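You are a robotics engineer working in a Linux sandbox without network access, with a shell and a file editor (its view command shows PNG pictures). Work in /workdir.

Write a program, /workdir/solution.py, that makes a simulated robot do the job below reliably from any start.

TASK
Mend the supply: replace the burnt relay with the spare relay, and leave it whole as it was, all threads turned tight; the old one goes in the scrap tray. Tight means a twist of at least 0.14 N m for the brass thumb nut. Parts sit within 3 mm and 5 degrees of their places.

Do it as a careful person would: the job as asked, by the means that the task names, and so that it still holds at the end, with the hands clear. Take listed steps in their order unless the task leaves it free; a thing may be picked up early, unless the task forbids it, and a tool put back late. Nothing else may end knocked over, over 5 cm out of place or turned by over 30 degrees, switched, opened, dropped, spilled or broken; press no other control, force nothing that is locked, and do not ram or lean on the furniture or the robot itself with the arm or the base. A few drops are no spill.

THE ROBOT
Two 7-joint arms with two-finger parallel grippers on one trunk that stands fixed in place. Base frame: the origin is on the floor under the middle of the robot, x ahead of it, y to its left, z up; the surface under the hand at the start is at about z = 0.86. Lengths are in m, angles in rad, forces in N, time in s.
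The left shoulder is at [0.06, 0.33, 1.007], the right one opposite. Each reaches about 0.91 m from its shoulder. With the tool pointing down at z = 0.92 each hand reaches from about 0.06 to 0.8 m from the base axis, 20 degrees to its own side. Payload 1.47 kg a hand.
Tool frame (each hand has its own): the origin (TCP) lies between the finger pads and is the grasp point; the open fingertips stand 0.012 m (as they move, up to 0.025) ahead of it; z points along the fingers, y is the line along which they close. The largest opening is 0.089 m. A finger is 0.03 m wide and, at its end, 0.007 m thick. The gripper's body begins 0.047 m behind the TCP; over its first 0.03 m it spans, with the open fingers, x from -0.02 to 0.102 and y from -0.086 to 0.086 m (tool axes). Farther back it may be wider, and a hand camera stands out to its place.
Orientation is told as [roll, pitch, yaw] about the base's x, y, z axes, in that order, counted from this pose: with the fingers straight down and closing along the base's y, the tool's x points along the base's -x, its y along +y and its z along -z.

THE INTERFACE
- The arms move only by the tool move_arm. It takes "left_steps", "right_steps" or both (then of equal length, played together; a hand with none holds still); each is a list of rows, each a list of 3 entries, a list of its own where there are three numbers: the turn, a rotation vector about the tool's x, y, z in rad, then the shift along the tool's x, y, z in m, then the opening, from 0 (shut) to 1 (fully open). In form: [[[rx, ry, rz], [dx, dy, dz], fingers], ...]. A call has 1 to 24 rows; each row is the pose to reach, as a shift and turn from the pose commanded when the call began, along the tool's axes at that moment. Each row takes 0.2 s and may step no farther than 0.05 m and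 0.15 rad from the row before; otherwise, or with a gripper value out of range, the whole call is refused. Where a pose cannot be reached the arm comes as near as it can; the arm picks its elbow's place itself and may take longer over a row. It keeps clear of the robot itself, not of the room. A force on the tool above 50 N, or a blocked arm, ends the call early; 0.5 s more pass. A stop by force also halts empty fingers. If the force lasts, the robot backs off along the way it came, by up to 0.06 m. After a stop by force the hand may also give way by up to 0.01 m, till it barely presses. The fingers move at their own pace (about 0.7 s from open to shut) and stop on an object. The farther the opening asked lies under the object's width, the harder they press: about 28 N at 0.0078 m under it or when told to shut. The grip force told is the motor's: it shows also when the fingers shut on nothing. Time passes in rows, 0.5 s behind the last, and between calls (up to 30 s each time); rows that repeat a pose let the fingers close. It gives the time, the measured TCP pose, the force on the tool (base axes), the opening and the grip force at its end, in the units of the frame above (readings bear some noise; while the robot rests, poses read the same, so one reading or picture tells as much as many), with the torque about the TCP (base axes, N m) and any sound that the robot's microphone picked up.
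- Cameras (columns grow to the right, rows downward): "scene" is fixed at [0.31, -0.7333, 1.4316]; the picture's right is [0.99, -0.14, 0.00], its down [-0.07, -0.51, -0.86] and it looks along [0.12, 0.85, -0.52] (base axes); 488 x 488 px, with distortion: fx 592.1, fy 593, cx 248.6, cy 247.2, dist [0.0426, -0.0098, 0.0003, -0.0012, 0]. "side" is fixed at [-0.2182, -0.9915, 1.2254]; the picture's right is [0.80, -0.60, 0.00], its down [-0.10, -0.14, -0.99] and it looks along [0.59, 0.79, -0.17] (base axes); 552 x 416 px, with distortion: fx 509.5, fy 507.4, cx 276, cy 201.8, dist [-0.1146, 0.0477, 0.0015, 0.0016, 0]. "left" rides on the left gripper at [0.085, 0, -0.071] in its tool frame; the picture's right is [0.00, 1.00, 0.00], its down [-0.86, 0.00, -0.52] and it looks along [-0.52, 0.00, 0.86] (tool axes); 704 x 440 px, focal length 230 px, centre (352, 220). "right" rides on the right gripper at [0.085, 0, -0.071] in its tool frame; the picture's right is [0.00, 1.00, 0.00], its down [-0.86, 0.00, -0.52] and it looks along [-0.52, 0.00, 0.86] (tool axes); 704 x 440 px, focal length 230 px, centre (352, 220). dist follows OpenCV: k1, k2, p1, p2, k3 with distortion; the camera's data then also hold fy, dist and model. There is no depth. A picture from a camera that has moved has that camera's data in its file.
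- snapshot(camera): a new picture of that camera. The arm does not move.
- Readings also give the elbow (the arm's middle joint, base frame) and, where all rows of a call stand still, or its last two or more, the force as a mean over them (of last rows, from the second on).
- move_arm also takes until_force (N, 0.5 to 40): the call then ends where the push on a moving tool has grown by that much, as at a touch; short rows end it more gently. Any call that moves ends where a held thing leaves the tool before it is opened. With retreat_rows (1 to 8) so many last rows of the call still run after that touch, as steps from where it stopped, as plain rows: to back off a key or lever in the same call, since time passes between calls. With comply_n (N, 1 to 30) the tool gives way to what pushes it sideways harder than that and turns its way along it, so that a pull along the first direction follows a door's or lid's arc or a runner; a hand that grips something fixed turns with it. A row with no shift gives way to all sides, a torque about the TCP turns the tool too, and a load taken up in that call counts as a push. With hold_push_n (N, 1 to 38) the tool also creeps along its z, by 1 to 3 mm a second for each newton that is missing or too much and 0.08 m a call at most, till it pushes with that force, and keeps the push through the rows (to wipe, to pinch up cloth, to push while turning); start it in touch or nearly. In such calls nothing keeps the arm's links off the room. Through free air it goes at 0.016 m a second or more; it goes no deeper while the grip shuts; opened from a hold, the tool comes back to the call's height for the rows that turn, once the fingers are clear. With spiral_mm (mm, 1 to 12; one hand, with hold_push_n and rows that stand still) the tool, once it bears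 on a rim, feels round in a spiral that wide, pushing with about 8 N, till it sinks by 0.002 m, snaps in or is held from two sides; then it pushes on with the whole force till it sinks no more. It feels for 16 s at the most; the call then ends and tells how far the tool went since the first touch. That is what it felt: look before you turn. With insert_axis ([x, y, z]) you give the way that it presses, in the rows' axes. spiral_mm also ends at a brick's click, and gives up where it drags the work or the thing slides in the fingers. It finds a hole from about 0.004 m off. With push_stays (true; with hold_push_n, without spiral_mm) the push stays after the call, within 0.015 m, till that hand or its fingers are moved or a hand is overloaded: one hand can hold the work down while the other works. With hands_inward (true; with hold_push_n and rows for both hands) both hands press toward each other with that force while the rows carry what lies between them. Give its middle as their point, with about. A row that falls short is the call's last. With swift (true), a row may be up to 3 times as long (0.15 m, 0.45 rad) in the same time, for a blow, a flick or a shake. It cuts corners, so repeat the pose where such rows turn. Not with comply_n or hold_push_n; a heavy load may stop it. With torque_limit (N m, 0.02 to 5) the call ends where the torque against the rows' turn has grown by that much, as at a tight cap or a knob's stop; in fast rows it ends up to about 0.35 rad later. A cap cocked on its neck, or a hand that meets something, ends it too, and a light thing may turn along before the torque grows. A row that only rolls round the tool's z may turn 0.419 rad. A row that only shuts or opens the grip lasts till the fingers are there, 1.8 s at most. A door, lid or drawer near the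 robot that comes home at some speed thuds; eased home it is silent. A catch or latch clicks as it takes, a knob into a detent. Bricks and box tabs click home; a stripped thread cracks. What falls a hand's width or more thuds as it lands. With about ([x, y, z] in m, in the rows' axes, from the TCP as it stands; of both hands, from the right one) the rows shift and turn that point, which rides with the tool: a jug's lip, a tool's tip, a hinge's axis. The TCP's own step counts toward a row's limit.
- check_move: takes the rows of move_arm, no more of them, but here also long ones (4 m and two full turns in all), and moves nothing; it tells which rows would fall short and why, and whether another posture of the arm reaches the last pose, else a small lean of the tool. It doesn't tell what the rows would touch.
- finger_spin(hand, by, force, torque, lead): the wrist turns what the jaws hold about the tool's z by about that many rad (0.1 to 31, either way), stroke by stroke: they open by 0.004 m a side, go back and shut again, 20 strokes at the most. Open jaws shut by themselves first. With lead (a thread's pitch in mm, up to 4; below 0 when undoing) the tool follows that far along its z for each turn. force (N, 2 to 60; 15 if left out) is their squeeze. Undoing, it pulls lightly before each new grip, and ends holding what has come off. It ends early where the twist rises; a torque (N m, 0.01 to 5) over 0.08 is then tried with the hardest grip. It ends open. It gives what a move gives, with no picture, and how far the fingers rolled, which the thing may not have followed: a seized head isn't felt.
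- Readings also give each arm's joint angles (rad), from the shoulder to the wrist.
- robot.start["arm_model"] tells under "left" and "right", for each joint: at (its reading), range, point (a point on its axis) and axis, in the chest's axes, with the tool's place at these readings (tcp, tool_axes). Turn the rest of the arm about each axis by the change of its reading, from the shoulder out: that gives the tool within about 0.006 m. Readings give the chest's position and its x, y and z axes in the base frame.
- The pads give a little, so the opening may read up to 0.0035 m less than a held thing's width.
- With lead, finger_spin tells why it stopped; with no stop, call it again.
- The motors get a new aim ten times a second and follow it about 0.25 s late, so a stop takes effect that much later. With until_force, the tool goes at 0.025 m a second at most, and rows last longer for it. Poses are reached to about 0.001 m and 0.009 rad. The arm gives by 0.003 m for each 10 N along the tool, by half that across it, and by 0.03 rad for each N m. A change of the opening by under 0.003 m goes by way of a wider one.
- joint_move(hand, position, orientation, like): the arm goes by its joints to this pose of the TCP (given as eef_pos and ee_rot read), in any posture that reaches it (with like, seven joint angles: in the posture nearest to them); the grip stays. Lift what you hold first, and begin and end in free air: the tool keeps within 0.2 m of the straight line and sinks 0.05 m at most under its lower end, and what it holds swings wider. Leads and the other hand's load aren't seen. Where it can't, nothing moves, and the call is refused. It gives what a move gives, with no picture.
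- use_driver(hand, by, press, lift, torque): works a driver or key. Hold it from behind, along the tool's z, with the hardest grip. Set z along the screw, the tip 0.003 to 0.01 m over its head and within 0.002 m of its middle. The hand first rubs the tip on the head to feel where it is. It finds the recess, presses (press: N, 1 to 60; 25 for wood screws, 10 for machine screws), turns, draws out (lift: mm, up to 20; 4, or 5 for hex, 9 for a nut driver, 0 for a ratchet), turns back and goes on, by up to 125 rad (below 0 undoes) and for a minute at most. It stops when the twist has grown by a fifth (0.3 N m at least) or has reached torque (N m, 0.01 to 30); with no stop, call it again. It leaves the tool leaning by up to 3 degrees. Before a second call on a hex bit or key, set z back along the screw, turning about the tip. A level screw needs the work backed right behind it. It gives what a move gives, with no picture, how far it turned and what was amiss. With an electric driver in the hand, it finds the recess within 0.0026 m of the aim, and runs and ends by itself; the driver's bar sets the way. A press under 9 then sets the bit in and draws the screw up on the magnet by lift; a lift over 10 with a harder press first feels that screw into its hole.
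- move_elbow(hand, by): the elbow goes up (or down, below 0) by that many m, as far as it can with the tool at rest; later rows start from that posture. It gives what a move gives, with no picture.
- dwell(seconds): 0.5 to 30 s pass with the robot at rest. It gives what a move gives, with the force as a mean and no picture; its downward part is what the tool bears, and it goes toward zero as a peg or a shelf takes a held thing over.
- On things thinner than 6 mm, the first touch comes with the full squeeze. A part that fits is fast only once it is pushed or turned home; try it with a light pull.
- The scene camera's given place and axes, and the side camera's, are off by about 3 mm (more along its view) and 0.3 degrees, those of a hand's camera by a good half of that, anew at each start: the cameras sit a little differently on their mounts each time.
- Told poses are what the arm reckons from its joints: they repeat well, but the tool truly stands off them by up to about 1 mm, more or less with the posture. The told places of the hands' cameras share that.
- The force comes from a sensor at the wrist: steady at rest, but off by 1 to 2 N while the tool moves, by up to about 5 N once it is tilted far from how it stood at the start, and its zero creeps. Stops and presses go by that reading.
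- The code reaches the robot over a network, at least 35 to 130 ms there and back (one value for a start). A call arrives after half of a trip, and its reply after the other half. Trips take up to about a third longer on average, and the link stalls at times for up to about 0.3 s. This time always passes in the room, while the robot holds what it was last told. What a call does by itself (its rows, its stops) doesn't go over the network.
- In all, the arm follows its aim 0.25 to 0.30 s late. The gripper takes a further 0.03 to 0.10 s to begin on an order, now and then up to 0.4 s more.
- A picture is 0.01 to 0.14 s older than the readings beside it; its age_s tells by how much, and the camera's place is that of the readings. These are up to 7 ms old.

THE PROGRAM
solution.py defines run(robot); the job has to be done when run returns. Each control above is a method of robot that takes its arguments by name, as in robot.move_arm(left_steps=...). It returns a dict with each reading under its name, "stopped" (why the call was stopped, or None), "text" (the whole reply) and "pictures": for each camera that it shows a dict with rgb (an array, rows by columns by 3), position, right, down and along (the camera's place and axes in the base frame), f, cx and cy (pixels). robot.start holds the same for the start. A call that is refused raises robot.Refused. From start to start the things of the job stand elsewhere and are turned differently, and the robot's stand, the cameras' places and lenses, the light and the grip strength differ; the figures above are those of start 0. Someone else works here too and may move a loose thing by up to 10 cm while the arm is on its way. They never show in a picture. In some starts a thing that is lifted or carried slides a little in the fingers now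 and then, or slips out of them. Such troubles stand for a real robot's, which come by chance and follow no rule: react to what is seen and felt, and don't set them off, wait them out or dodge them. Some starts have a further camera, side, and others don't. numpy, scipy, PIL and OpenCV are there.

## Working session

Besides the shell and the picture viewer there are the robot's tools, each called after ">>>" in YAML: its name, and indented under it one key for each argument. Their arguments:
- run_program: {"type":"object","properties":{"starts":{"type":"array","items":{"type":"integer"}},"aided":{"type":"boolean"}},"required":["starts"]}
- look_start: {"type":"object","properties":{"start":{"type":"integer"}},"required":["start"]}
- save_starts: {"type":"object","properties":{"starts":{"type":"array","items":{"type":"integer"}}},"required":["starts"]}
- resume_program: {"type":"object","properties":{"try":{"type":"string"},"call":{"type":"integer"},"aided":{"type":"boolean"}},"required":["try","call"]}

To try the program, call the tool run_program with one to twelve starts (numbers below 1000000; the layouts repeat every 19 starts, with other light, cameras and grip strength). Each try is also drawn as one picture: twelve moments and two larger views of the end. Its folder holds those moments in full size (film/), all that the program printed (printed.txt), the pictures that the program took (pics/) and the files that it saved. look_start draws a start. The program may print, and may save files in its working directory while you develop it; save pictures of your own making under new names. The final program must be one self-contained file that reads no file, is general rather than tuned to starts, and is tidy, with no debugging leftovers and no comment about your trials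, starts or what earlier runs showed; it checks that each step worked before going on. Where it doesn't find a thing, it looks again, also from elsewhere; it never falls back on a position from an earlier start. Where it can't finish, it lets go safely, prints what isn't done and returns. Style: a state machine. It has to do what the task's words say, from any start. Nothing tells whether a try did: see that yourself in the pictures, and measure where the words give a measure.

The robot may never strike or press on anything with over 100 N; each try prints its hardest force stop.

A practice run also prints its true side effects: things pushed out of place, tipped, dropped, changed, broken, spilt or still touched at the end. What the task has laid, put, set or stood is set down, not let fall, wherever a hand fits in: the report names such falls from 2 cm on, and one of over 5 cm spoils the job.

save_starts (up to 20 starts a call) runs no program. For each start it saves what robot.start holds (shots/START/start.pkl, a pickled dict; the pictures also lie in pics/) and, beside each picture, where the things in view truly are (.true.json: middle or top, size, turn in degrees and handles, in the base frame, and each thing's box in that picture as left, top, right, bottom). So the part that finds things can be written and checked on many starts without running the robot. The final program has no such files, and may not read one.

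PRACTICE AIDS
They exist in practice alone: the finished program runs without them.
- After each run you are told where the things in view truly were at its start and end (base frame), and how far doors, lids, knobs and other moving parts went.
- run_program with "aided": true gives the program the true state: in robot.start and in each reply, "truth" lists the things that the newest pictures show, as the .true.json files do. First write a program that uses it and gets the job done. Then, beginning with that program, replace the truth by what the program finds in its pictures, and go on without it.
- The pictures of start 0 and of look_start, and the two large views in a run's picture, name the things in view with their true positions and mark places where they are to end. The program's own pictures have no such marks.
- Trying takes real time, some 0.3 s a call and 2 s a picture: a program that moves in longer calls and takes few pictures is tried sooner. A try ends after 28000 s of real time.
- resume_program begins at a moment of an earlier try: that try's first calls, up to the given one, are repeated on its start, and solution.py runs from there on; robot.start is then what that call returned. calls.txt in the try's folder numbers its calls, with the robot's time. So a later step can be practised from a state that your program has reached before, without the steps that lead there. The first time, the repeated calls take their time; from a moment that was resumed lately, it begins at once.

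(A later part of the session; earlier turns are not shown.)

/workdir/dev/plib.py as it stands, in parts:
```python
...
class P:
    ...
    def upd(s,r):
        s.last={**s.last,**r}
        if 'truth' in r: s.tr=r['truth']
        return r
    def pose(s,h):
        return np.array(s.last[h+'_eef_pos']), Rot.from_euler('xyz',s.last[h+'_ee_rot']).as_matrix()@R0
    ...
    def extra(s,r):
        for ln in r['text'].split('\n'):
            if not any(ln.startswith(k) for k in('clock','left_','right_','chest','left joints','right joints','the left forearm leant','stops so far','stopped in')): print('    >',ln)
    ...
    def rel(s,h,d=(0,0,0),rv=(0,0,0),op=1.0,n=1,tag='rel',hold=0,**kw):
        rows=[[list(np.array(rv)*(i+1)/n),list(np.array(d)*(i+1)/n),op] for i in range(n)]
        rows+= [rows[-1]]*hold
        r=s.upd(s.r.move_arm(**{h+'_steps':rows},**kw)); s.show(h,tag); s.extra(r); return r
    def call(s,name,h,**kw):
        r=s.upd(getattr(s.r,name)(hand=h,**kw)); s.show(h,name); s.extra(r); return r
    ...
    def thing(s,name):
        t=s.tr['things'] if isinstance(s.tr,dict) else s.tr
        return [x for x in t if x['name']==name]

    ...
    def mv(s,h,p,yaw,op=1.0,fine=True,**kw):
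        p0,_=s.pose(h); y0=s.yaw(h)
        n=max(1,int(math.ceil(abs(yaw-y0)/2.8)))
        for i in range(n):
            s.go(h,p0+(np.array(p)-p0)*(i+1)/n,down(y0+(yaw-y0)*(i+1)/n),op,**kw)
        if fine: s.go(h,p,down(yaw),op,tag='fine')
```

>>> resume_program:
  try: "008_start0"
  call: 233
  aided: true

```text
start 0: the program ran to its end; ended at 624 s after 59 calls; force stops 0; side effects: ps case is still touched; ps nut1 is still touched; picture: runs/010_start0/film.png
truly, at the start (base frame, m): bench supply case middle [0.492, -0.072, 0.898], turned -112.0 degrees; supply cover middle [0.499, -0.075, 0.935], turned -112.0 degrees; spare relay middle [0.47, -0.222, 0.881], turned 164.0 degrees; brass thumb nut middle [0.531, 0.005, 0.933], turned -112.0 degrees; brass thumb nut middle [0.467, -0.155, 0.933], turned -112.0 degrees; scrap top [0.399, 0.13, 0.864], turned -90.0 degrees; scrap tray middle [0.399, 0.13, 0.875], turned -90.0 degrees; supply leaflet middle [0.746, 0.048, 0.993], turned -91.0 degrees
truly, at the end (base frame, m): bench supply case middle [0.487, -0.074, 0.898], turned -114.0 degrees; supply cover middle [0.494, -0.076, 0.935], turned -113.0 degrees; spare relay middle [0.48, -0.11, 0.894], turned -115.0 degrees; brass thumb nut middle [0.361, -0.101, 0.866], turned -68.0 degrees; brass thumb nut middle [0.473, -0.155, 0.934], turned -33.0 degrees; burnt relay middle [0.4, -0.228, 0.881], turned -111.0 degrees; scrap top [0.399, 0.13, 0.864], turned -90.0 degrees; scrap tray middle [0.399, 0.13, 0.875], turned -90.0 degrees; supply leaflet middle [0.746, 0.048, 0.993], turned -91.0 degrees
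1 p=[0.4645, -0.1564, 0.9586] r=[-0.009, 0.002, 0.405] F=[0.4, -0.6, 0.0] M=[0.01, 0.05, 0.02] w=0.022 gf=27.8 q7=-2.525 stop=stopped in row 2 (right hand): it sank and bears again, or is held from two sides; the com
    > the right tool went since the first touch: [-0.0032, -0.0036, -0.0055]
[0.932, 0.945]
OFF (0, -0.002)
[fine] t=593.9 p=[0.4679, -0.1569, 0.9673] r=[-0.002, -0.002, 0.396] F=[0.0, 0.1, -0.4] M=[-0.03, 0.01, 0.02] w=0.022 gf=28.0 q7=-2.529
[spiral] t=600.2 p=[0.4632, -0.1577, 0.9584] r=[-0.002, 0.004, 0.397] F=[0.5, 0.3, 0.1] M=[-0.03, 0.03, 0.02] w=0.022 gf=27.5 q7=-2.524 stop=stopped in row 2 (right hand): it sank and bears again, or is held from two sides; the com
    > the right tool went since the first touch: [-0.0047, -0.0011, -0.0054]
[0.932, 0.945]
OFF (0, 0)
[fine] t=602.8 p=[0.467, -0.1551, 0.9676] r=[0.002, -0.009, 0.405] F=[0.0, 0.0, -0.5] M=[-0.01, 0.01, 0.02] w=0.022 gf=27.8 q7=-2.538
[spiral] t=613.7 p=[0.4705, -0.1484, 0.9538] r=[0.0, -0.007, 0.405] F=[0.1, -0.1, 0.6] M=[0.0, 0.0, 0.02] w=0.022 gf=28.2 q7=-2.532 stop=stopped in row 2 (right hand): it sank and bears again, or is held from two sides; the com
    > the right tool went since the first touch: [0.0033, 0.0063, -0.01]
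[0.927, 0.94]
[turn] t=615.2 p=[0.4734, -0.1533, 0.9535] r=[-0.002, -0.009, -0.419] F=[-0.3, 0.5, -0.4] M=[-0.08, -0.02, 0.02] w=0.022 gf=27.9 q7=-1.847 stop=stopped in row 5 (right hand): the torque grew by the amount asked; the commanded pose is 
[0.927, 0.94] -22.0
[rest] t=616.5 p=[0.4734, -0.1535, 0.9533] r=[-0.003, -0.009, -0.414] F=[0.0, 0.1, -0.3] M=[-0.03, 0.01, 0.02] w=0.022 gf=28.1 q7=-1.848
[twist] t=617.8 p=[0.4734, -0.1535, 0.9533] r=[-0.003, -0.008, -0.445] F=[0.2, 0.0, 0.0] M=[-0.02, 0.03, 0.02] w=0.022 gf=28.2 q7=-1.824
-24.0
[twist] t=619.0 p=[0.4734, -0.1535, 0.9533] r=[-0.003, -0.009, -0.475] F=[0.2, -0.4, 0.1] M=[-0.04, 0.04, 0.03] w=0.022 gf=27.2 q7=-1.799
-26.0
[twist] t=620.3 p=[0.4731, -0.1542, 0.9535] r=[-0.003, -0.009, -0.504] F=[0.0, -0.4, -0.1] M=[-0.06, 0.02, 0.03] w=0.022 gf=28.1 q7=-1.775
-27.0
[twist] t=621.6 p=[0.473, -0.1545, 0.9535] r=[-0.005, -0.01, -0.534] F=[0.0, -1.2, -0.1] M=[-0.05, 0.01, 0.03] w=0.022 gf=27.6 q7=-1.751
-29.0
[twist] t=622.8 p=[0.4731, -0.1545, 0.9535] r=[-0.007, -0.01, -0.564] F=[-0.6, -2.5, 0.6] M=[-0.11, 0.05, 0.06] w=0.022 gf=28.0 q7=-1.728
-31.0
[twist] t=624.1 p=[0.4732, -0.155, 0.9535] r=[-0.004, -0.007, -0.593] F=[-1.1, -2.8, 0.9] M=[-0.08, 0.04, 0.06] w=0.022 gf=28.1 q7=-1.705
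-33.0
```

```bash
cd /workdir; d=$(ls -d runs/* | tail -1); cat $d/printed.txt | sed 's/w=0.*q7=[-0-9.]*//; s/stop=.*/STOP/' | head -60| cut -c1-220;  tail -1 $d/calls.txt
```

```text
[fine] t=502.2 p=[0.4696, -0.3792, 0.8901] r=[-0.007, -0.002, -1.948] F=[-0.1, 0.0, -0.1] M=[-0.01, 0.0, 0.02] 
OFF (0.002, 0, 0)
[fine] t=510.9 p=[0.5002, -0.073, 0.969] r=[-0.002, -0.001, -1.953] F=[-0.1, 0.0, -1.8] M=[-0.01, -0.01, 0.02] 
[spiral] t=521.2 p=[0.4997, -0.073, 0.954] r=[0.002, -0.002, -1.956] F=[0.3, -0.1, -0.5] M=[-0.14, -0.03, 0.06]  STOP
    > the right tool went since the first touch: [-0.0009, 0.0003, -0.0003]
   truth supply cover [0.499, -0.074, 0.936] -112.0 0 [0.924, 0.947]
   truth bench supply case [0.491, -0.072, 0.898] -112.0 0 [0.86, 0.937]
OFF (0, 0.002, 0)
[fine] t=523.8 p=[0.5017, -0.0752, 0.9691] r=[0.0, 0.007, -1.951] F=[0.0, 0.1, -1.5] M=[-0.02, 0.0, 0.02] 
[spiral] t=528.5 p=[0.5002, -0.0751, 0.9536] r=[-0.002, 0.002, -1.948] F=[0.0, -0.2, 1.2] M=[-0.22, -0.04, -0.01]  STOP
    > the right tool went since the first touch: [-0.0009, 0.0001, -0.013]
   truth supply cover [0.499, -0.076, 0.936] -112.0 0 [0.924, 0.947]
   truth bench supply case [0.491, -0.072, 0.898] -112.0 0 [0.86, 0.937]
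OFF (-0.001, -0.001, 0.012)
[fine] t=531.0 p=[0.4979, -0.0759, 0.9684] r=[-0.002, 0.002, -1.941] F=[0.1, 0.1, -1.6] M=[-0.03, 0.03, 0.02] 
[spiral] t=535.4 p=[0.5, -0.0747, 0.9535] r=[0.0, 0.003, -1.955] F=[-0.8, -0.5, 1.8] M=[-0.38, 0.17, -0.06]  STOP
    > the right tool went since the first touch: [0.0021, 0.0009, -0.013]
   truth supply cover [0.499, -0.076, 0.935] -112.0 0 [0.924, 0.947]
   truth bench supply case [0.491, -0.072, 0.898] -112.0 0 [0.86, 0.937]
OFF (0, 0, -0.015)
[fine] t=538.0 p=[0.4984, -0.0752, 0.9687] r=[0.002, -0.005, -1.969] F=[-0.1, 0.1, -1.7] M=[-0.02, -0.01, 0.02] 
[spiral] t=548.0 p=[0.5006, -0.0734, 0.9586] r=[0.0, -0.054, -1.942] F=[0.0, 0.5, -0.3] M=[0.08, -0.14, 0.0]  STOP
    > the right tool went since the first touch: [0.0018, 0.0008, -0.007]
   truth supply cover [0.499, -0.076, 0.941] -111.0 3 [0.924, 0.957]
   truth bench supply case [0.491, -0.072, 0.898] -112.0 0 [0.86, 0.937]
OFF (0, 0, 0)
[fine] t=550.6 p=[0.4988, -0.075, 0.9691] r=[0.0, -0.005, -1.953] F=[0.0, 0.2, -1.6] M=[-0.03, 0.01, 0.02] 
[spiral] t=558.6 p=[0.4998, -0.0728, 0.9532] r=[0.0, -0.002, -1.937] F=[0.7, -0.5, 1.0] M=[0.18, 0.14, -0.01]  STOP
    > the right tool went since the first touch: [0.0003, 0.0016, -0.0002]
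   truth supply cover [0.499, -0.074, 0.936] -111.0 0 [0.924, 0.947]
   truth bench supply case [0.491, -0.072, 0.898] -112.0 0 [0.86, 0.937]
   truth supply cover [0.499, -0.074, 0.935] -111.0 0 [0.924, 0.947]
[fine] t=568.1 p=[0.3604, -0.1493, 0.8875] r=[0.002, 0.001, -1.967] F=[0.1, 0.4, 0.2] M=[-0.06, 0.03, 0.02] 
OFF (0.002, 0)
[fine] t=578.1 p=[0.4648, -0.1557, 0.9672] r=[0.005, 0.0, 0.396] F=[-0.1, 0.0, -0.2] M=[-0.02, -0.01, 0.02] 
[spiral] t=582.1 p=[0.4664, -0.1559, 0.9591] r=[0.005, 0.0, 0.398] F=[0.6, -0.1, 0.4] M=[0.0, 0.0, 0.03]  STOP
    > the right tool went since the first touch: [0.0014, 0.0, -0.0054]
[0.932, 0.945]
OFF (-0.0015, 0.0015)
[fine] t=584.8 p=[0.4675, -0.1528, 0.9667] r=[-0.007, -0.003, 0.405] F=[-0.1, -0.2, -0.3] M=[0.01, 0.0, 0.02] 
[spiral] t=591.1 p=[0.4645, -0.1564, 0.9586] r=[-0.009, 0.002, 0.405] F=[0.4, -0.6, 0.0] M=[0.01, 0.05, 0.02]  STOP
    > the right tool went since the first touch: [-0.0032, -0.0036, -0.0055]
[0.932, 0.945]
OFF (0, -0.002)
[fine] t=593.9 p=[0.4679, -0.1569, 0.9673] r=[-0.002, -0.002, 0.396] F=[0.0, 0.1, -0.4] M=[-0.03, 0.01, 0.02] 
[spiral] t=600.2 p=[0.4632, -0.1577, 0.9584] r=[-0.002, 0.004, 0.397] F=[0.5, 0.3, 0.1] M=[-0.03, 0.03, 0.02]  STOP
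    > the right tool went since the first touch: [-0.0047, -0.0011, -0.0054]
[0.932, 0.945]
OFF (0, 0)
[fine] t=602.8 p=[0.467, -0.1551, 0.9676] r=[0.002, -0.009, 0.405] F=[0.0, 0.0, -0.5] M=[-0.01, 0.01, 0.02] 
[spiral] t=613.7 p=[0.4705, -0.1484, 0.9538] r=[0.0, -0.007, 0.405] F=[0.1, -0.1, 0.6] M=[0.0, 0.0, 0.02]  STOP
    > the right tool went since the first touch: [0.0033, 0.0063, -0.01]
[0.927, 0.94]
[turn] t=615.2 p=[0.4734, -0.1533, 0.9535] r=[-0.002, -0.009, -0.419] F=[-0.3, 0.5, -0.4] M=[-0.08, -0.02, 0.02]  STOP
[0.927, 0.94] -22.0
[rest] t=616.5 p=[0.4734, -0.1535, 0.9533] r=[-0.003, -0.009, -0.414] F=[0.0, 0.1, -0.3] M=[-0.03, 0.01, 0.02] 
[twist] t=617.8 p=[0.4734, -0.1535, 0.9533] r=[-0.003, -0.008, -0.445] F=[0.2, 0.0, 0.0] M=[-0.02, 0.03, 0.02] 
-24.0
[twist] t=619.0 p=[0.4734, -0.1535, 0.9533] r=[-0.003, -0.009, -0.475] F=[0.2, -0.4, 0.1] M=[-0.04, 0.04, 0.03] 
-26.0
292 624.1 s move_arm
```

```bash
cd /workdir; cat > dev/truth.py <<'EOF'
import json,glob,pickle,numpy as np
def truth(s):
    out={}
    for f in sorted(glob.glob(f'/workdir/shots/{s}/pics/*.true.json')):
        for t in json.load(open(f))['things']:
            l=out.setdefault(t['name'],[])
            c=t.get('centre',t.get('top'))
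            if not any(np.allclose(c,x['c']) for x in l): l.append(dict(c=np.array(c),yaw=np.radians(t['yaw']),size=t['size']))
    return out
def start(s): return pickle.load(open(f'/workdir/shots/{s}/start.pkl','rb'))
EOF
python3 - <<'EOF'
import sys; sys.path.insert(0,'/workdir/dev')
from truth import *
S={'L':np.array([0.06,0.33]),'R':np.array([0.06,-0.33])}
print('   nutA(-x)   nutB(+x)   handle     socket     spare      tray')
for s in range(19):
    t=truth(s); c=t['supply cover'][0]; u=np.array([np.cos(c['yaw']),np.sin(c['yaw'])]); o=c['c'][:2]
    pts=[o-0.086*u,o+0.086*u,o,o+0.036*u,t['spare relay'][0]['c'][:2],t['scrap tray'][0]['c'][:2]]
    print(f'{s:2d}',' '.join(f"{np.linalg.norm(p-S['L']):.2f}/{np.linalg.norm(p-S['R']):.2f} " for p in pts))
EOF
cat > dev/ortho.py <<'EOF'
import numpy as np, cv2
def project(pic,P):
    d=np.asarray(P,float)-pic['position']
    z=d@pic['along']; z=np.where(z>1e-3,z,np.nan); x=d@pic['right']/z; y=d@pic['down']/z
    if 'dist' in pic:
        k1,k2,p1,p2,k3=pic['dist']; r2=x*x+y*y; g=1+k1*r2+k2*r2*r2+k3*r2**3
        x,y=x*g+2*p1*x*y+p2*(r2+2*x*x), y*g+p1*(r2+2*y*y)+2*p2*x*y
    return np.stack([pic['f']*x+pic['cx'],pic.get('fy',pic['f'])*y+pic['cy']],-1)
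def ortho(pic,z,x0=0.1,x1=1.0,y0=-0.7,y1=0.7,res=0.002):
    xs=np.arange(x1,x0,-res); ys=np.arange(y1,y0,-res)
    X,Y=np.meshgrid(xs,ys,indexing='ij')
    uv=np.nan_to_num(project(pic,np.stack([X,Y,np.full_like(X,z)],-1)),nan=-9).astype(np.float32)
    return cv2.remap(pic['rgb'],uv[...,0]-0.5,uv[...,1]-0.5,cv2.INTER_LINEAR)
EOF
python3 - <<'EOF'
import sys; sys.path.insert(0,'/workdir/dev')
from truth import *; from ortho import *
rows=[]
for s in (0,12,11):
    d=start(s); ims=[]
    for c in('left','right','scene'):
        im=ortho(d['pictures'][c],0.86).copy()
        for x in np.arange(0.2,1.0,0.1): cv2.line(im,(0,int((1-x)/0.002)),(700,int((1-x)/0.002)),(0,255,255),1) if abs(x*5-round(x*5))<.01 else None
        for y in np.arange(-0.6,0.7,0.2): cv2.line(im,(int((0.7-y)/0.002+.5),0),(int((0.7-y)/0.002+.5),450),(0,255,255),1)
        ims.append(im[:450,:700])
    rows.append(np.hstack(ims))
cv2.imwrite('/workdir/v/a.png',np.vstack(rows)[...,::-1])
EOF
```

```text
   nutA(-x)   nutB(+x)   handle     socket     spare      tray
 0 0.57/0.58  0.63/0.44  0.60/0.51  0.61/0.48  0.69/0.42  0.39/0.57 
 1 0.55/0.69  0.61/0.57  0.58/0.63  0.59/0.60  0.50/0.72  0.39/0.77 
 2 0.67/0.71  0.73/0.60  0.70/0.65  0.71/0.63  0.90/0.61  0.56/0.74 
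 3 0.57/0.69  0.66/0.61  0.61/0.64  0.63/0.63  0.74/0.57  0.49/0.78 
 4 0.65/0.63  0.77/0.59  0.70/0.60  0.73/0.59  0.46/0.48  0.44/0.75 
 5 0.51/0.55  0.68/0.63  0.59/0.58  0.63/0.60  0.72/0.48  0.45/0.71 
 6 0.66/0.63  0.70/0.50  0.68/0.56  0.69/0.54  0.87/0.55  0.53/0.67 
 7 0.55/0.62  0.69/0.58  0.62/0.60  0.65/0.59  0.75/0.56  0.46/0.67 
 8 0.62/0.52  0.72/0.43  0.67/0.47  0.69/0.45  0.81/0.41  0.44/0.60 
 9 0.61/0.50  0.75/0.47  0.68/0.48  0.71/0.48  0.77/0.40  0.51/0.59 
10 0.39/0.53  0.56/0.60  0.47/0.56  0.51/0.58  0.58/0.32  0.34/0.70 
11 0.66/0.65  0.71/0.53  0.68/0.59  0.69/0.56  0.79/0.71  0.65/0.81 
12 0.63/0.80  0.65/0.67  0.63/0.74  0.64/0.71  0.78/0.58  0.49/0.82 
13 0.71/0.61  0.77/0.50  0.74/0.55  0.75/0.53  0.75/0.37  0.48/0.64 
14 0.47/0.61  0.61/0.56  0.54/0.58  0.57/0.57  0.62/0.48  0.40/0.68 
15 0.55/0.43  0.72/0.48  0.63/0.45  0.67/0.46  0.79/0.37  0.44/0.60 
16 0.49/0.61  0.64/0.59  0.56/0.60  0.59/0.59  0.79/0.57  0.44/0.79 
17 0.61/0.63  0.66/0.50  0.63/0.56  0.64/0.53  0.80/0.52  0.45/0.71 
18 0.50/0.56  0.63/0.49  0.56/0.52  0.59/0.51  0.64/0.38  0.37/0.61 
```

View /workdir/v/a.png

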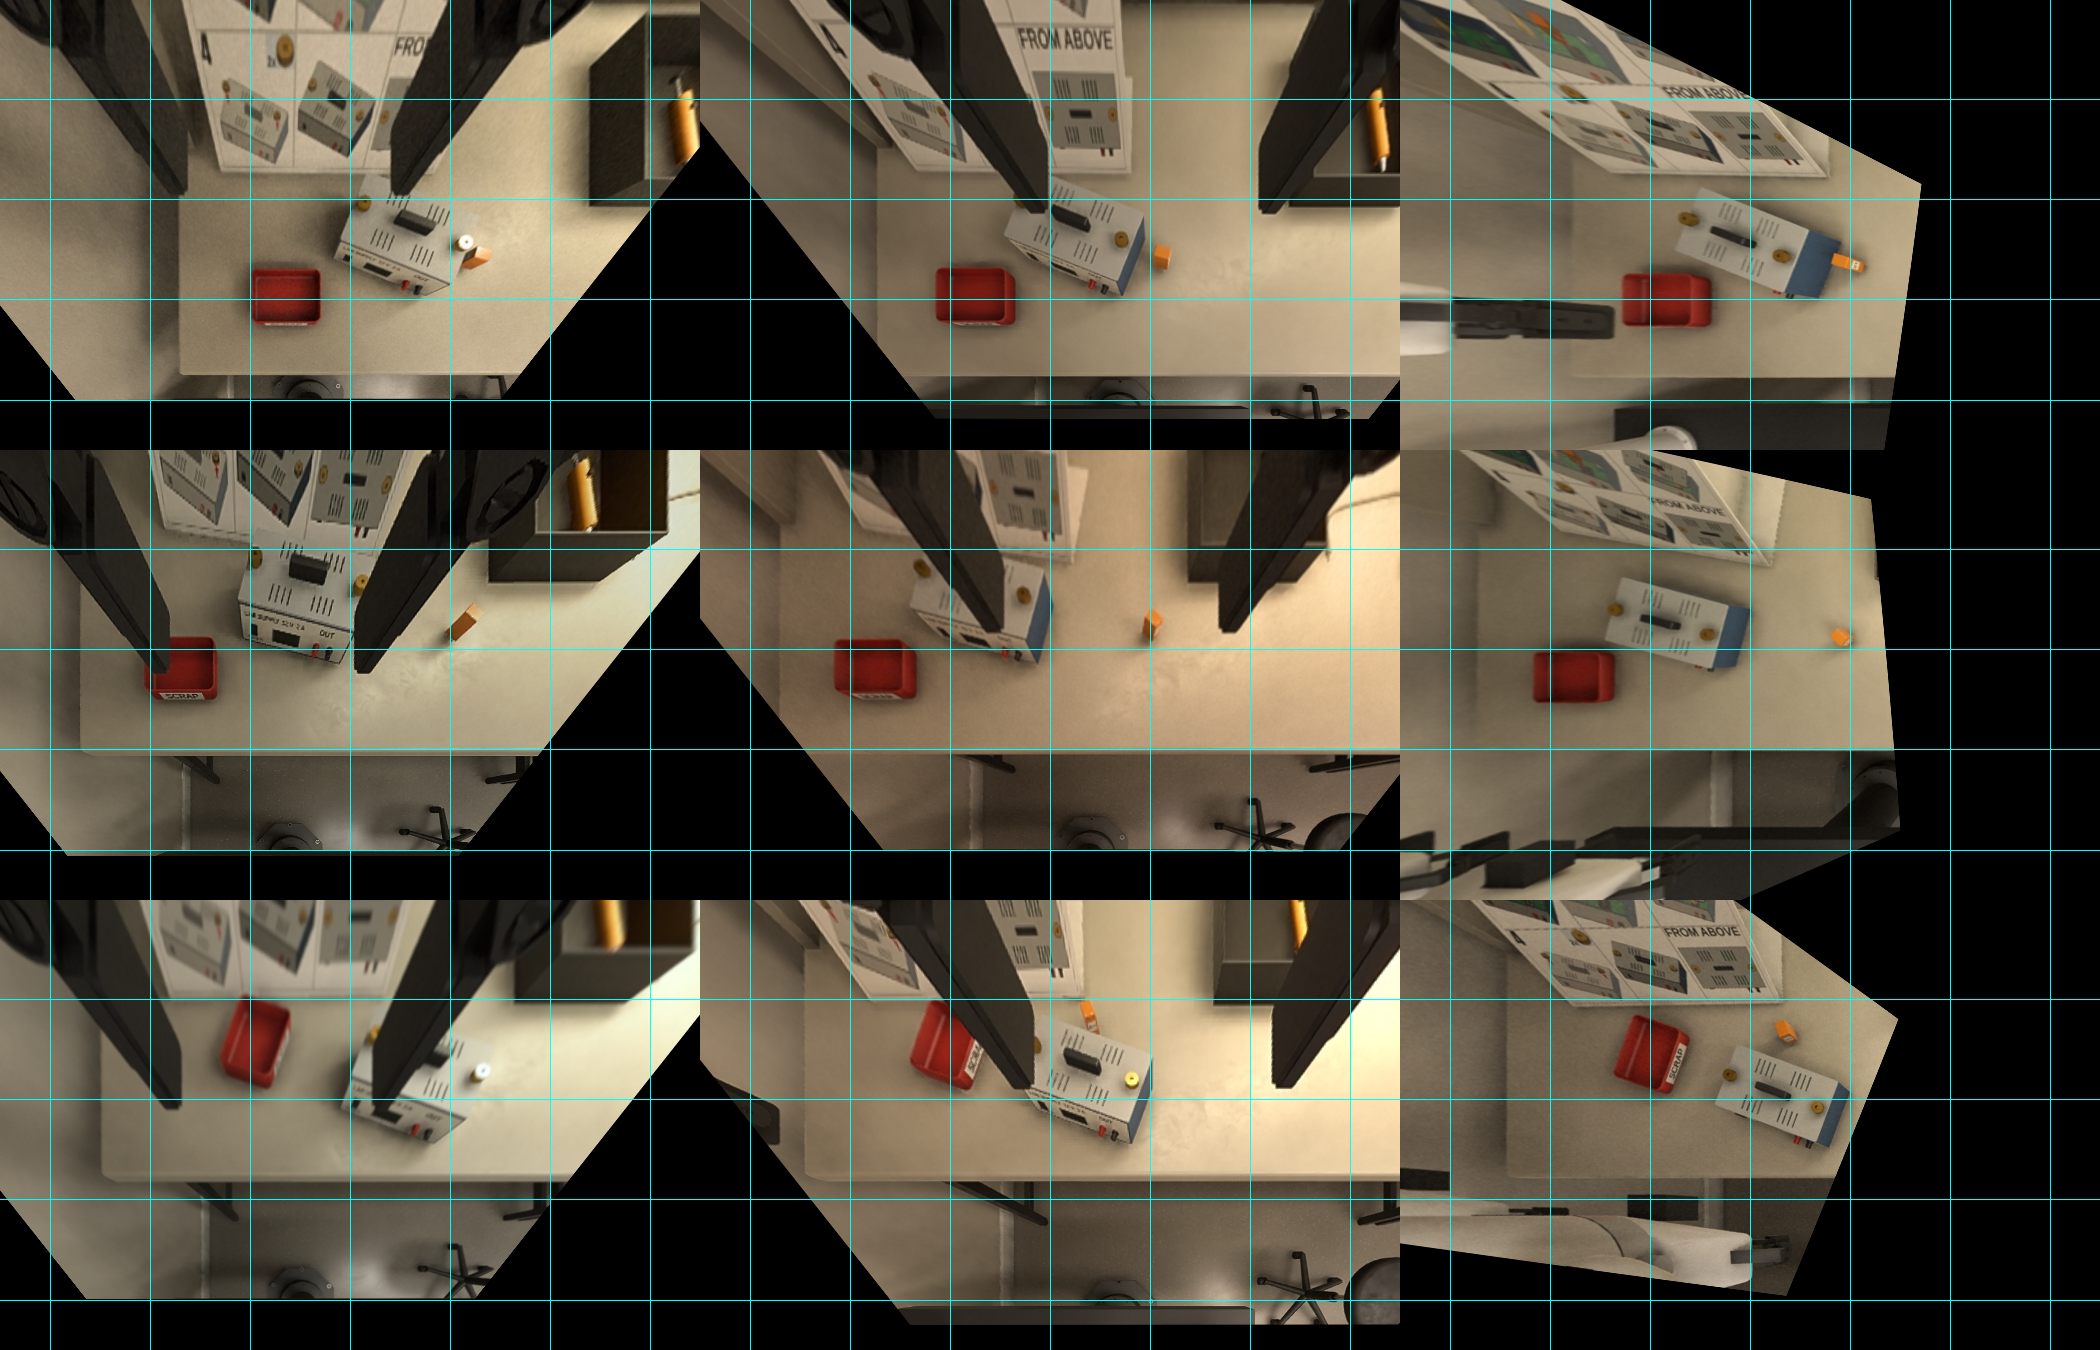

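```bash
cd /workdir; cat > dev/e9.py <<'EOF'
def run(robot):
    sys.stdout=open('log.txt','w',buffering=1)
    p=P(robot); h='right'
    n=np.array(p.thing('brass thumb nut')[1]['centre'])
    p.mv(h,n+[0,0,0.06],-2.5,op=0.38)
    p0,R=p.pose(h); cum=np.zeros(3)
    show=p.show; p.show=lambda *a: None
    for d in [(0,0,0)]*2+[(.3,0,0)]*4+[(-.3,0,0)]*4+[(0,.3,0)]*4+[(0,-.3,0)]*4+[(0,0,1)]*4+[(0,0,-1)]*3+[(0,0,0)]*2:
        p.rel(h,d=np.array(d)/1000,op=.38); cum+=d
        q,Q=p.pose(h); print(np.round(cum,1),np.round(R.T@(q-p0)*1000-cum,1),np.round(Rot.from_matrix(R.T@Q).as_rotvec()*1000))
    for d in [2]*4+[-2]*4:
        p.rel(h,rv=(0,0,d/1000),op=.38)
        q,Q=p.pose(h); print('rot',d,np.round(R.T@(q-p0)*1000-cum,1),np.round(Rot.from_matrix(R.T@Q).as_rotvec()*1000))
    p.show=show
    for st,nn in((1.25,2),(0.8,3),(0.62,4)):
        try:
            for sg in(1,-1):
                t=p.last['clock']; r=p.upd(robot.move_arm(right_steps=[[[0,0,sg*st*(k+1)],[0,0,0],.38] for k in range(nn)],swift=True)); p.show(h,'swift'); p.extra(r); print(st,nn,p.last['clock']-t)
        except robot.Refused as e: print(e)
    p.mv(h,[n[0],n[1],0.954],-2.5,op=0.38)
    nut=lambda: print('   nut',p.thing('brass thumb nut')[1]['yaw'],p.thing('brass thumb nut')[1]['foot_top_z'],p.thing('bench supply case')[0]['centre'],p.thing('bench supply case')[0]['yaw'])
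    p.rel(h,op=0,hold=2)
    for i in range(8):
        p.rel(h,rv=(0,0,-0.02),op=0,hold=2,tag='undo'); nut()
    p.rel(h,rv=(0,0,-2.0),op=0,n=5,tag='undo'); nut()
    p.rel(h,op=0.38); p.rel(h,op=0.019/0.089,hold=1)
    p.rel(h,rv=(0,0,3.6),op=0.019/0.089,n=9,tag='do',torque_limit=0.05); nut()
    p.rel(h,op=0.019/0.089,hold=2)
    p.call('finger_spin',h,by=3,lead=0.8,torque=0.2); nut()
    p.rel(h,op=0,hold=2)
    for i in range(14):
        p.rel(h,rv=(0,0,0.015),op=0,hold=2,tag='twist'); nut()
        if abs(p.last[h+'_moment'][2])>0.45: break
EOF
cat dev/plib.py dev/e9.py > solution.py
```

```text
(no output)
```

>>> run_program:
  starts: [0]
  aided: true

```text
start 0: the program ran to its end; ended at 91 s after 72 calls; force stops 0; side effects: ps nut1 is still touched; picture: runs/011_start0/film.png
truly, at the start (base frame, m): bench supply case middle [0.492, -0.072, 0.898], turned -112.0 degrees; supply cover middle [0.499, -0.075, 0.935], turned -112.0 degrees; spare relay middle [0.47, -0.222, 0.881], turned 164.0 degrees; brass thumb nut middle [0.531, 0.005, 0.933], turned -112.0 degrees; brass thumb nut middle [0.467, -0.155, 0.933], turned -112.0 degrees; scrap top [0.399, 0.13, 0.864], turned -90.0 degrees; scrap tray middle [0.399, 0.13, 0.875], turned -90.0 degrees; supply leaflet middle [0.746, 0.048, 0.993], turned -91.0 degrees
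truly, at the end (base frame, m): bench supply case middle [0.492, -0.072, 0.898], turned -112.0 degrees; supply cover middle [0.499, -0.075, 0.935], turned -112.0 degrees; spare relay middle [0.47, -0.222, 0.881], turned 164.0 degrees; brass thumb nut middle [0.531, 0.005, 0.933], turned -112.0 degrees; brass thumb nut middle [0.467, -0.155, 0.933], turned -143.0 degrees; burnt relay middle [0.486, -0.108, 0.894], turned -112.0 degrees; scrap top [0.399, 0.13, 0.864], turned -90.0 degrees; scrap tray middle [0.399, 0.13, 0.875], turned -90.0 degrees; supply leaflet middle [0.746, 0.048, 0.993], turned -91.0 degrees
```

```bash
cd /workdir; d=$(ls -d runs/* | tail -1); cat $d/log.txt | sed 's/q7=[-0-9.]*//; s/ p=[^]]*\]//' | cut -c1-200 | paste -sd'|' | sed 's/|   nut/ nut/g' | tr '|' '\n'
```

```text
[fine] t=5.3 r=[-0.002, -0.002, -2.501] F=[0.1, -0.1, 0.1] M=[0.02, 0.02, 0.0] w=0.0336 gf=0.1 
[0. 0. 0.] [-0.1  0.   0.2] [0. 0. 0.]
[0. 0. 0.] [-0.1  0.   0.2] [0. 0. 0.]
[0.3 0.  0. ] [-0.4  0.   0.2] [0. 0. 0.]
[0.6 0.  0. ] [-0.7  0.   0.2] [0. 0. 0.]
[0.9 0.  0. ] [-0.2  0.7  0.4] [0. 0. 0.]
[1.2 0.  0. ] [-0.3  0.5  0.4] [0. 0. 0.]
[0.9 0.  0. ] [-0.   0.5  0.4] [0. 0. 0.]
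[0.6 0.  0. ] [0.3 0.5 0.4] [0. 0. 0.]
[0.3 0.  0. ] [-0.3 -0.2  0.3] [0. 0. 0.]
[-0.  0.  0.] [-0.  -0.3  0.4] [0. 0. 0.]
[-0.   0.3  0. ] [-0.  -0.6  0.4] [0. 0. 0.]
[-0.   0.6  0. ] [-0.2  0.3  0.2] [0. 0. 0.]
[-0.   0.9  0. ] [0.  0.1 0.3] [0. 0. 0.]
[-0.   1.2  0. ] [ 0.  -0.2  0.3] [0. 0. 0.]
[-0.   0.9  0. ] [0.  0.1 0.3] [0. 0. 0.]
[-0.   0.6  0. ] [0.  0.4 0.3] [0. 0. 0.]
[-0.   0.3  0. ] [0.  0.7 0.3] [0. 0. 0.]
[-0. -0.  0.] [-0.5  0.3  0.2] [0. 0. 0.]
[-0. -0.  1.] [-0.5  0.4  0.4] [0. 0. 0.]
[-0. -0.  2.] [-0.3  0.2  0.6] [-0. -0. -1.]
[-0. -0.  3.] [-0.5  0.4  0.5] [-1. -0.  0.]
[-0. -0.  4.] [-0.4  0.4  0.7] [-1. -0.  0.]
[-0. -0.  3.] [-0.4  0.3  0.4] [-1. -0.  0.]
[-0. -0.  2.] [-0.4  0.3  0.5] [-1. -0.  0.]
[-0. -0.  1.] [-0.5  0.4  0.2] [-1. -0.  0.]
[-0. -0.  1.] [-0.5  0.4  0.3] [-1. -0.  0.]
[-0. -0.  1.] [-0.5  0.4  0.3] [-1. -0.  0.]
rot 2 [-0.5  0.4  0.3] [-1. -0.  0.]
rot 2 [-0.5  0.4  0.3] [-1. -0.  0.]
rot 2 [-0.5  0.4  0.3] [-1. -0.  0.]
rot 2 [-0.5  0.4  0.3] [-1. -0.  0.]
rot -2 [-0.5  0.4  0.3] [-1. -0.  0.]
rot -2 [-0.5  0.4  0.3] [-1. -0.  0.]
rot -2 [-0.5  0.4  0.3] [-1. -0.  0.]
rot -2 [-0.5  0.4  0.3] [-1. -0.  0.]
row 1 steps farther than a row can; nothing moved
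row 1 steps farther than a row can; nothing moved
row 1 steps farther than a row can; nothing moved
[fine] t=37.9 r=[-0.002, -0.002, -2.501] F=[-0.1, 0.0, 0.2] M=[0.0, -0.01, 0.0] w=0.0336 gf=0.1 
[rel] t=39.3 r=[0.0, -0.002, -2.501] F=[1.2, -2.0, 0.2] M=[0.02, -0.06, 0.0] w=0.022 gf=27.9 
[undo] t=40.6 r=[0.0, -0.002, -2.485] F=[2.1, -3.0, 0.1] M=[0.03, -0.05, -0.03] w=0.022 gf=28.3  nut -111.0 [0.927, 0.94] [0.492, -0.072, 0.898] -112.0
[undo] t=41.8 r=[0.0, -0.002, -2.466] F=[2.0, -2.9, 0.1] M=[0.03, -0.04, -0.03] w=0.022 gf=27.9  nut -110.0 [0.927, 0.94] [0.492, -0.072, 0.898] -112.0
[undo] t=43.1 r=[0.002, 0.0, -2.449] F=[2.2, -2.7, 0.0] M=[-0.01, -0.06, -0.02] w=0.022 gf=27.9  nut -109.0 [0.927, 0.94] [0.492, -0.072, 0.898] -112.0
[undo] t=44.4 r=[0.002, 0.0, -2.421] F=[2.6, -2.6, 0.1] M=[-0.02, -0.02, -0.02] w=0.022 gf=27.9  nut -107.0 [0.927, 0.94] [0.492, -0.072, 0.898] -112.0
[undo] t=45.6 r=[0.002, 0.0, -2.405] F=[2.5, -2.6, 0.2] M=[-0.01, -0.01, -0.03] w=0.022 gf=27.9  nut -106.0 [0.927, 0.94] [0.492, -0.072, 0.898] -112.0
[undo] t=46.9 r=[0.003, 0.0, -2.382] F=[2.7, -2.6, 0.1] M=[0.0, 0.01, -0.03] w=0.022 gf=27.8  nut -105.0 [0.927, 0.94] [0.492, -0.072, 0.898] -112.0
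[undo] t=48.1 r=[0.003, 0.0, -2.367] F=[2.4, -2.8, 0.0] M=[0.0, -0.03, -0.02] w=0.022 gf=27.8  nut -104.0 [0.927, 0.94] [0.492, -0.072, 0.898] -112.0
[undo] t=49.4 r=[0.003, -0.002, -2.348] F=[2.6, -2.7, 0.0] M=[-0.02, 0.0, -0.01] w=0.022 gf=27.8  nut -103.0 [0.927, 0.94] [0.492, -0.072, 0.898] -112.0
[undo] t=51.1 r=[0.003, -0.003, -0.346] F=[5.1, -1.9, 0.0] M=[-0.03, -0.06, 0.01] w=0.022 gf=28.2  nut 12.0 [0.927, 0.94] [0.492, -0.072, 0.898] -112.0
[rel] t=52.6 r=[0.003, -0.003, -0.344] F=[-0.1, 0.0, -0.1] M=[0.0, -0.01, 0.0] w=0.0336 gf=0.0 
[rel] t=53.8 r=[0.003, -0.003, -0.344] F=[-0.1, -0.2, -0.1] M=[0.02, 0.0, 0.0] w=0.022 gf=7.1 
[do] t=56.5 r=[0.0, 0.002, -2.389] F=[-0.6, -2.2, 0.6] M=[0.0, 0.05, 0.0] w=0.0212 gf=6.2  stop=stopped in row 7 (right hand): the torque grew by the amount asked; the commanded pose is  nut -92.0 [0.927, 0.94] [0.492, -0.072, 0.898] -112.0
[rel] t=57.8 r=[0.0, 0.0, -2.389] F=[-1.2, -2.2, 0.4] M=[-0.04, 0.03, 0.02] w=0.0212 gf=6.0 
[finger_spin] t=71.0 r=[0.0, -0.002, -2.669] F=[-0.2, -0.2, 0.0] M=[0.03, -0.02, 0.0] w=0.0324 gf=0.1  stop=the twist at the wrist rose to the torque asked for
    > fingers rolled: 0.646
    > strokes: 2
    > stopped: the twist at the wrist rose to the torque asked for nut -138.0 [0.927, 0.94] [0.491, -0.072, 0.898] -112.0
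[rel] t=72.7 r=[0.0, -0.002, -2.669] F=[-0.8, -0.8, 0.6] M=[0.09, 0.03, -0.12] w=0.0212 gf=28.2 
[twist] t=73.9 r=[0.0, -0.002, -2.676] F=[-0.1, -0.1, 0.0] M=[-0.03, -0.04, 0.12] w=0.0212 gf=28.4  nut -138.0 [0.927, 0.94] [0.492, -0.072, 0.898] -112.0
[twist] t=75.2 r=[0.0, -0.002, -2.692] F=[0.4, 0.3, -0.2] M=[-0.02, -0.03, 0.16] w=0.0212 gf=28.1  nut -139.0 [0.927, 0.94] [0.492, -0.072, 0.898] -112.0
[twist] t=76.5 r=[-0.002, -0.002, -2.705] F=[-0.1, -0.1, -0.1] M=[0.1, -0.02, 0.07] w=0.0212 gf=28.1  nut -139.0 [0.927, 0.94] [0.492, -0.072, 0.898] -112.0
[twist] t=77.7 r=[-0.002, -0.002, -2.719] F=[0.4, 0.4, 0.0] M=[-0.1, -0.02, 0.19] w=0.0212 gf=27.7  nut -139.0 [0.927, 0.94] [0.492, -0.072, 0.898] -112.0
[twist] t=79.3 r=[-0.002, -0.002, -2.735] F=[0.0, -0.4, -0.1] M=[0.08, -0.01, 0.05] w=0.0212 gf=28.7  nut -140.0 [0.927, 0.94] [0.492, -0.072, 0.898] -112.0
[twist] t=80.6 r=[-0.002, -0.002, -2.749] F=[-0.9, -0.7, 0.3] M=[-0.01, -0.1, 0.16] w=0.0212 gf=27.9  nut -140.0 [0.927, 0.94] [0.492, -0.072, 0.898] -112.0
[twist] t=81.8 r=[-0.002, -0.002, -2.763] F=[-0.3, 0.1, -0.3] M=[0.13, -0.03, 0.13] w=0.0216 gf=27.7  nut -140.0 [0.927, 0.94] [0.492, -0.072, 0.898] -112.0
[twist] t=83.1 r=[-0.002, 0.0, -2.777] F=[-0.2, -0.2, -0.2] M=[-0.14, -0.05, 0.23] w=0.0216 gf=27.8  nut -141.0 [0.927, 0.94] [0.492, -0.072, 0.898] -112.0
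[twist] t=84.3 r=[-0.002, 0.0, -2.792] F=[-0.4, -0.8, 0.1] M=[0.01, -0.03, 0.19] w=0.0216 gf=28.0  nut -141.0 [0.927, 0.94] [0.492, -0.072, 0.898] -112.0
[twist] t=85.6 r=[-0.002, 0.0, -2.807] F=[0.0, 0.0, 0.1] M=[-0.16, -0.03, 0.17] w=0.0216 gf=28.3  nut -142.0 [0.927, 0.94] [0.492, -0.072, 0.898] -112.0
[twist] t=86.9 r=[-0.002, 0.0, -2.824] F=[0.1, -0.3, -0.3] M=[0.15, 0.01, 0.15] w=0.0216 gf=27.5  nut -142.0 [0.927, 0.94] [0.492, -0.072, 0.898] -112.0
[twist] t=88.1 r=[-0.002, 0.0, -2.838] F=[-0.5, -1.0, 0.4] M=[-0.02, -0.02, 0.15] w=0.0216 gf=27.8  nut -142.0 [0.927, 0.94] [0.492, -0.072, 0.898] -112.0
[twist] t=89.4 r=[-0.002, 0.0, -2.852] F=[0.4, 0.2, 0.0] M=[0.12, -0.06, 0.19] w=0.0216 gf=28.2  nut -143.0 [0.927, 0.94] [0.492, -0.072, 0.898] -112.0
[twist] t=90.7 r=[-0.004, 0.0, -2.869] F=[-0.1, -0.2, 0.3] M=[-0.13, -0.01, 0.19] w=0.0216 gf=28.4  nut -143.0 [0.927, 0.94] [0.492, -0.072, 0.898] -112.0
```

```bash
cd /workdir; cat > dev/e10.py <<'EOF'
def run(robot):
    sys.stdout=open('log.txt','w',buffering=1)
    p=P(robot); h='right'
    p.show=lambda *a: None
    n=np.array(p.thing('brass thumb nut')[1]['centre'])
    p.mv(h,n+[0,0,0.06],-1.0,op=0.38,fine=False)
    p.mv(h,[n[0],n[1],0.954],-1.0,op=0.38)
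    def st(tag,k=2):
        ms=[p.last[h+'_moment'][2]]
        for i in range(k):
            p.upd(robot.dwell(seconds=0.5)); ms.append(p.last[h+'_moment'][2])
        print(tag,p.last['clock'],'yaw',round(np.degrees(p.last[h+'_ee_rot'][2]),1),'nut',p.thing('brass thumb nut')[1]['yaw'],'case',p.thing('bench supply case')[0]['yaw'],'Mz',ms,'gf',p.last[h+'_gripper_force'],p.last['stopped'])
    p.rel(h,op=0,hold=2); st('grip')
    for i in range(12):
        p.rel(h,rv=(0,0,0.07),op=0); st('tw')
    for i in range(3):
        p.rel(h,rv=(0,0,0.3),op=0); st('big',0)
    p.rel(h,op=0.38); st('open',1)
    for tq in (0.2,0.25,0.35):
        p.call('finger_spin',h,by=1.5,lead=0.8,torque=tq); st(f'spin{tq}',0)
    p.rel(h,op=0,hold=2)
    for i in range(6):
        p.rel(h,rv=(0,0,-0.1),op=0); st('undo',1)
EOF
cat dev/plib.py dev/e10.py > solution.py
```

```text
(no output)
```

>>> run_program:
  starts: [0,8]
  aided: true

```text
start 0: the program ran to its end; ended at 96 s after 63 calls; force stops 0; side effects: ps cover is still touched; ps nut1 is still touched; picture: runs/012_start0/film.png
truly, at the start (base frame, m): bench supply case middle [0.492, -0.072, 0.898], turned -112.0 degrees; supply cover middle [0.499, -0.075, 0.935], turned -112.0 degrees; spare relay middle [0.47, -0.222, 0.881], turned 164.0 degrees; brass thumb nut middle [0.531, 0.005, 0.933], turned -112.0 degrees; brass thumb nut middle [0.467, -0.155, 0.933], turned -112.0 degrees; scrap top [0.399, 0.13, 0.864], turned -90.0 degrees; scrap tray middle [0.399, 0.13, 0.875], turned -90.0 degrees; supply leaflet middle [0.746, 0.048, 0.993], turned -91.0 degrees
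truly, at the end (base frame, m): bench supply case middle [0.492, -0.072, 0.898], turned -112.0 degrees; supply cover middle [0.499, -0.075, 0.935], turned -112.0 degrees; spare relay middle [0.47, -0.222, 0.881], turned 164.0 degrees; brass thumb nut middle [0.531, 0.005, 0.933], turned -112.0 degrees; brass thumb nut middle [0.467, -0.155, 0.933], turned -152.0 degrees; burnt relay middle [0.486, -0.108, 0.894], turned -112.0 degrees; scrap top [0.399, 0.13, 0.864], turned -90.0 degrees; scrap tray middle [0.399, 0.13, 0.875], turned -90.0 degrees; supply leaflet middle [0.746, 0.048, 0.993], turned -91.0 degrees

start 8: the program ran to its end; ended at 111 s after 64 calls; force stops 0; side effects: ps cover is still touched; ps nut1 is still touched; picture: runs/012_start8/film.png
truly, at the start (base frame, m): bench supply case middle [0.496, -0.17, 0.898], turned -103.0 degrees; supply cover middle [0.504, -0.172, 0.935], turned -103.0 degrees; spare relay middle [0.47, -0.367, 0.881], turned 94.0 degrees; brass thumb nut middle [0.523, -0.088, 0.933], turned -103.0 degrees; brass thumb nut middle [0.484, -0.256, 0.933], turned -103.0 degrees; scrap top [0.449, 0.13, 0.864], turned -90.0 degrees; scrap tray middle [0.449, 0.13, 0.875], turned -90.0 degrees
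truly, at the end (base frame, m): bench supply case middle [0.496, -0.17, 0.898], turned -103.0 degrees; supply cover middle [0.504, -0.172, 0.935], turned -103.0 degrees; spare relay middle [0.47, -0.367, 0.881], turned 94.0 degrees; brass thumb nut middle [0.523, -0.088, 0.933], turned -103.0 degrees; brass thumb nut middle [0.484, -0.256, 0.933], turned -159.0 degrees; scrap top [0.449, 0.13, 0.864], turned -90.0 degrees; supply leaflet middle [0.722, -0.004, 0.993], turned -85.0 degrees; scrap tray middle [0.449, 0.13, 0.875], turned -90.0 degrees; black tool tray middle [0.775, -0.584, 0.89], turned -90.0 degrees
```

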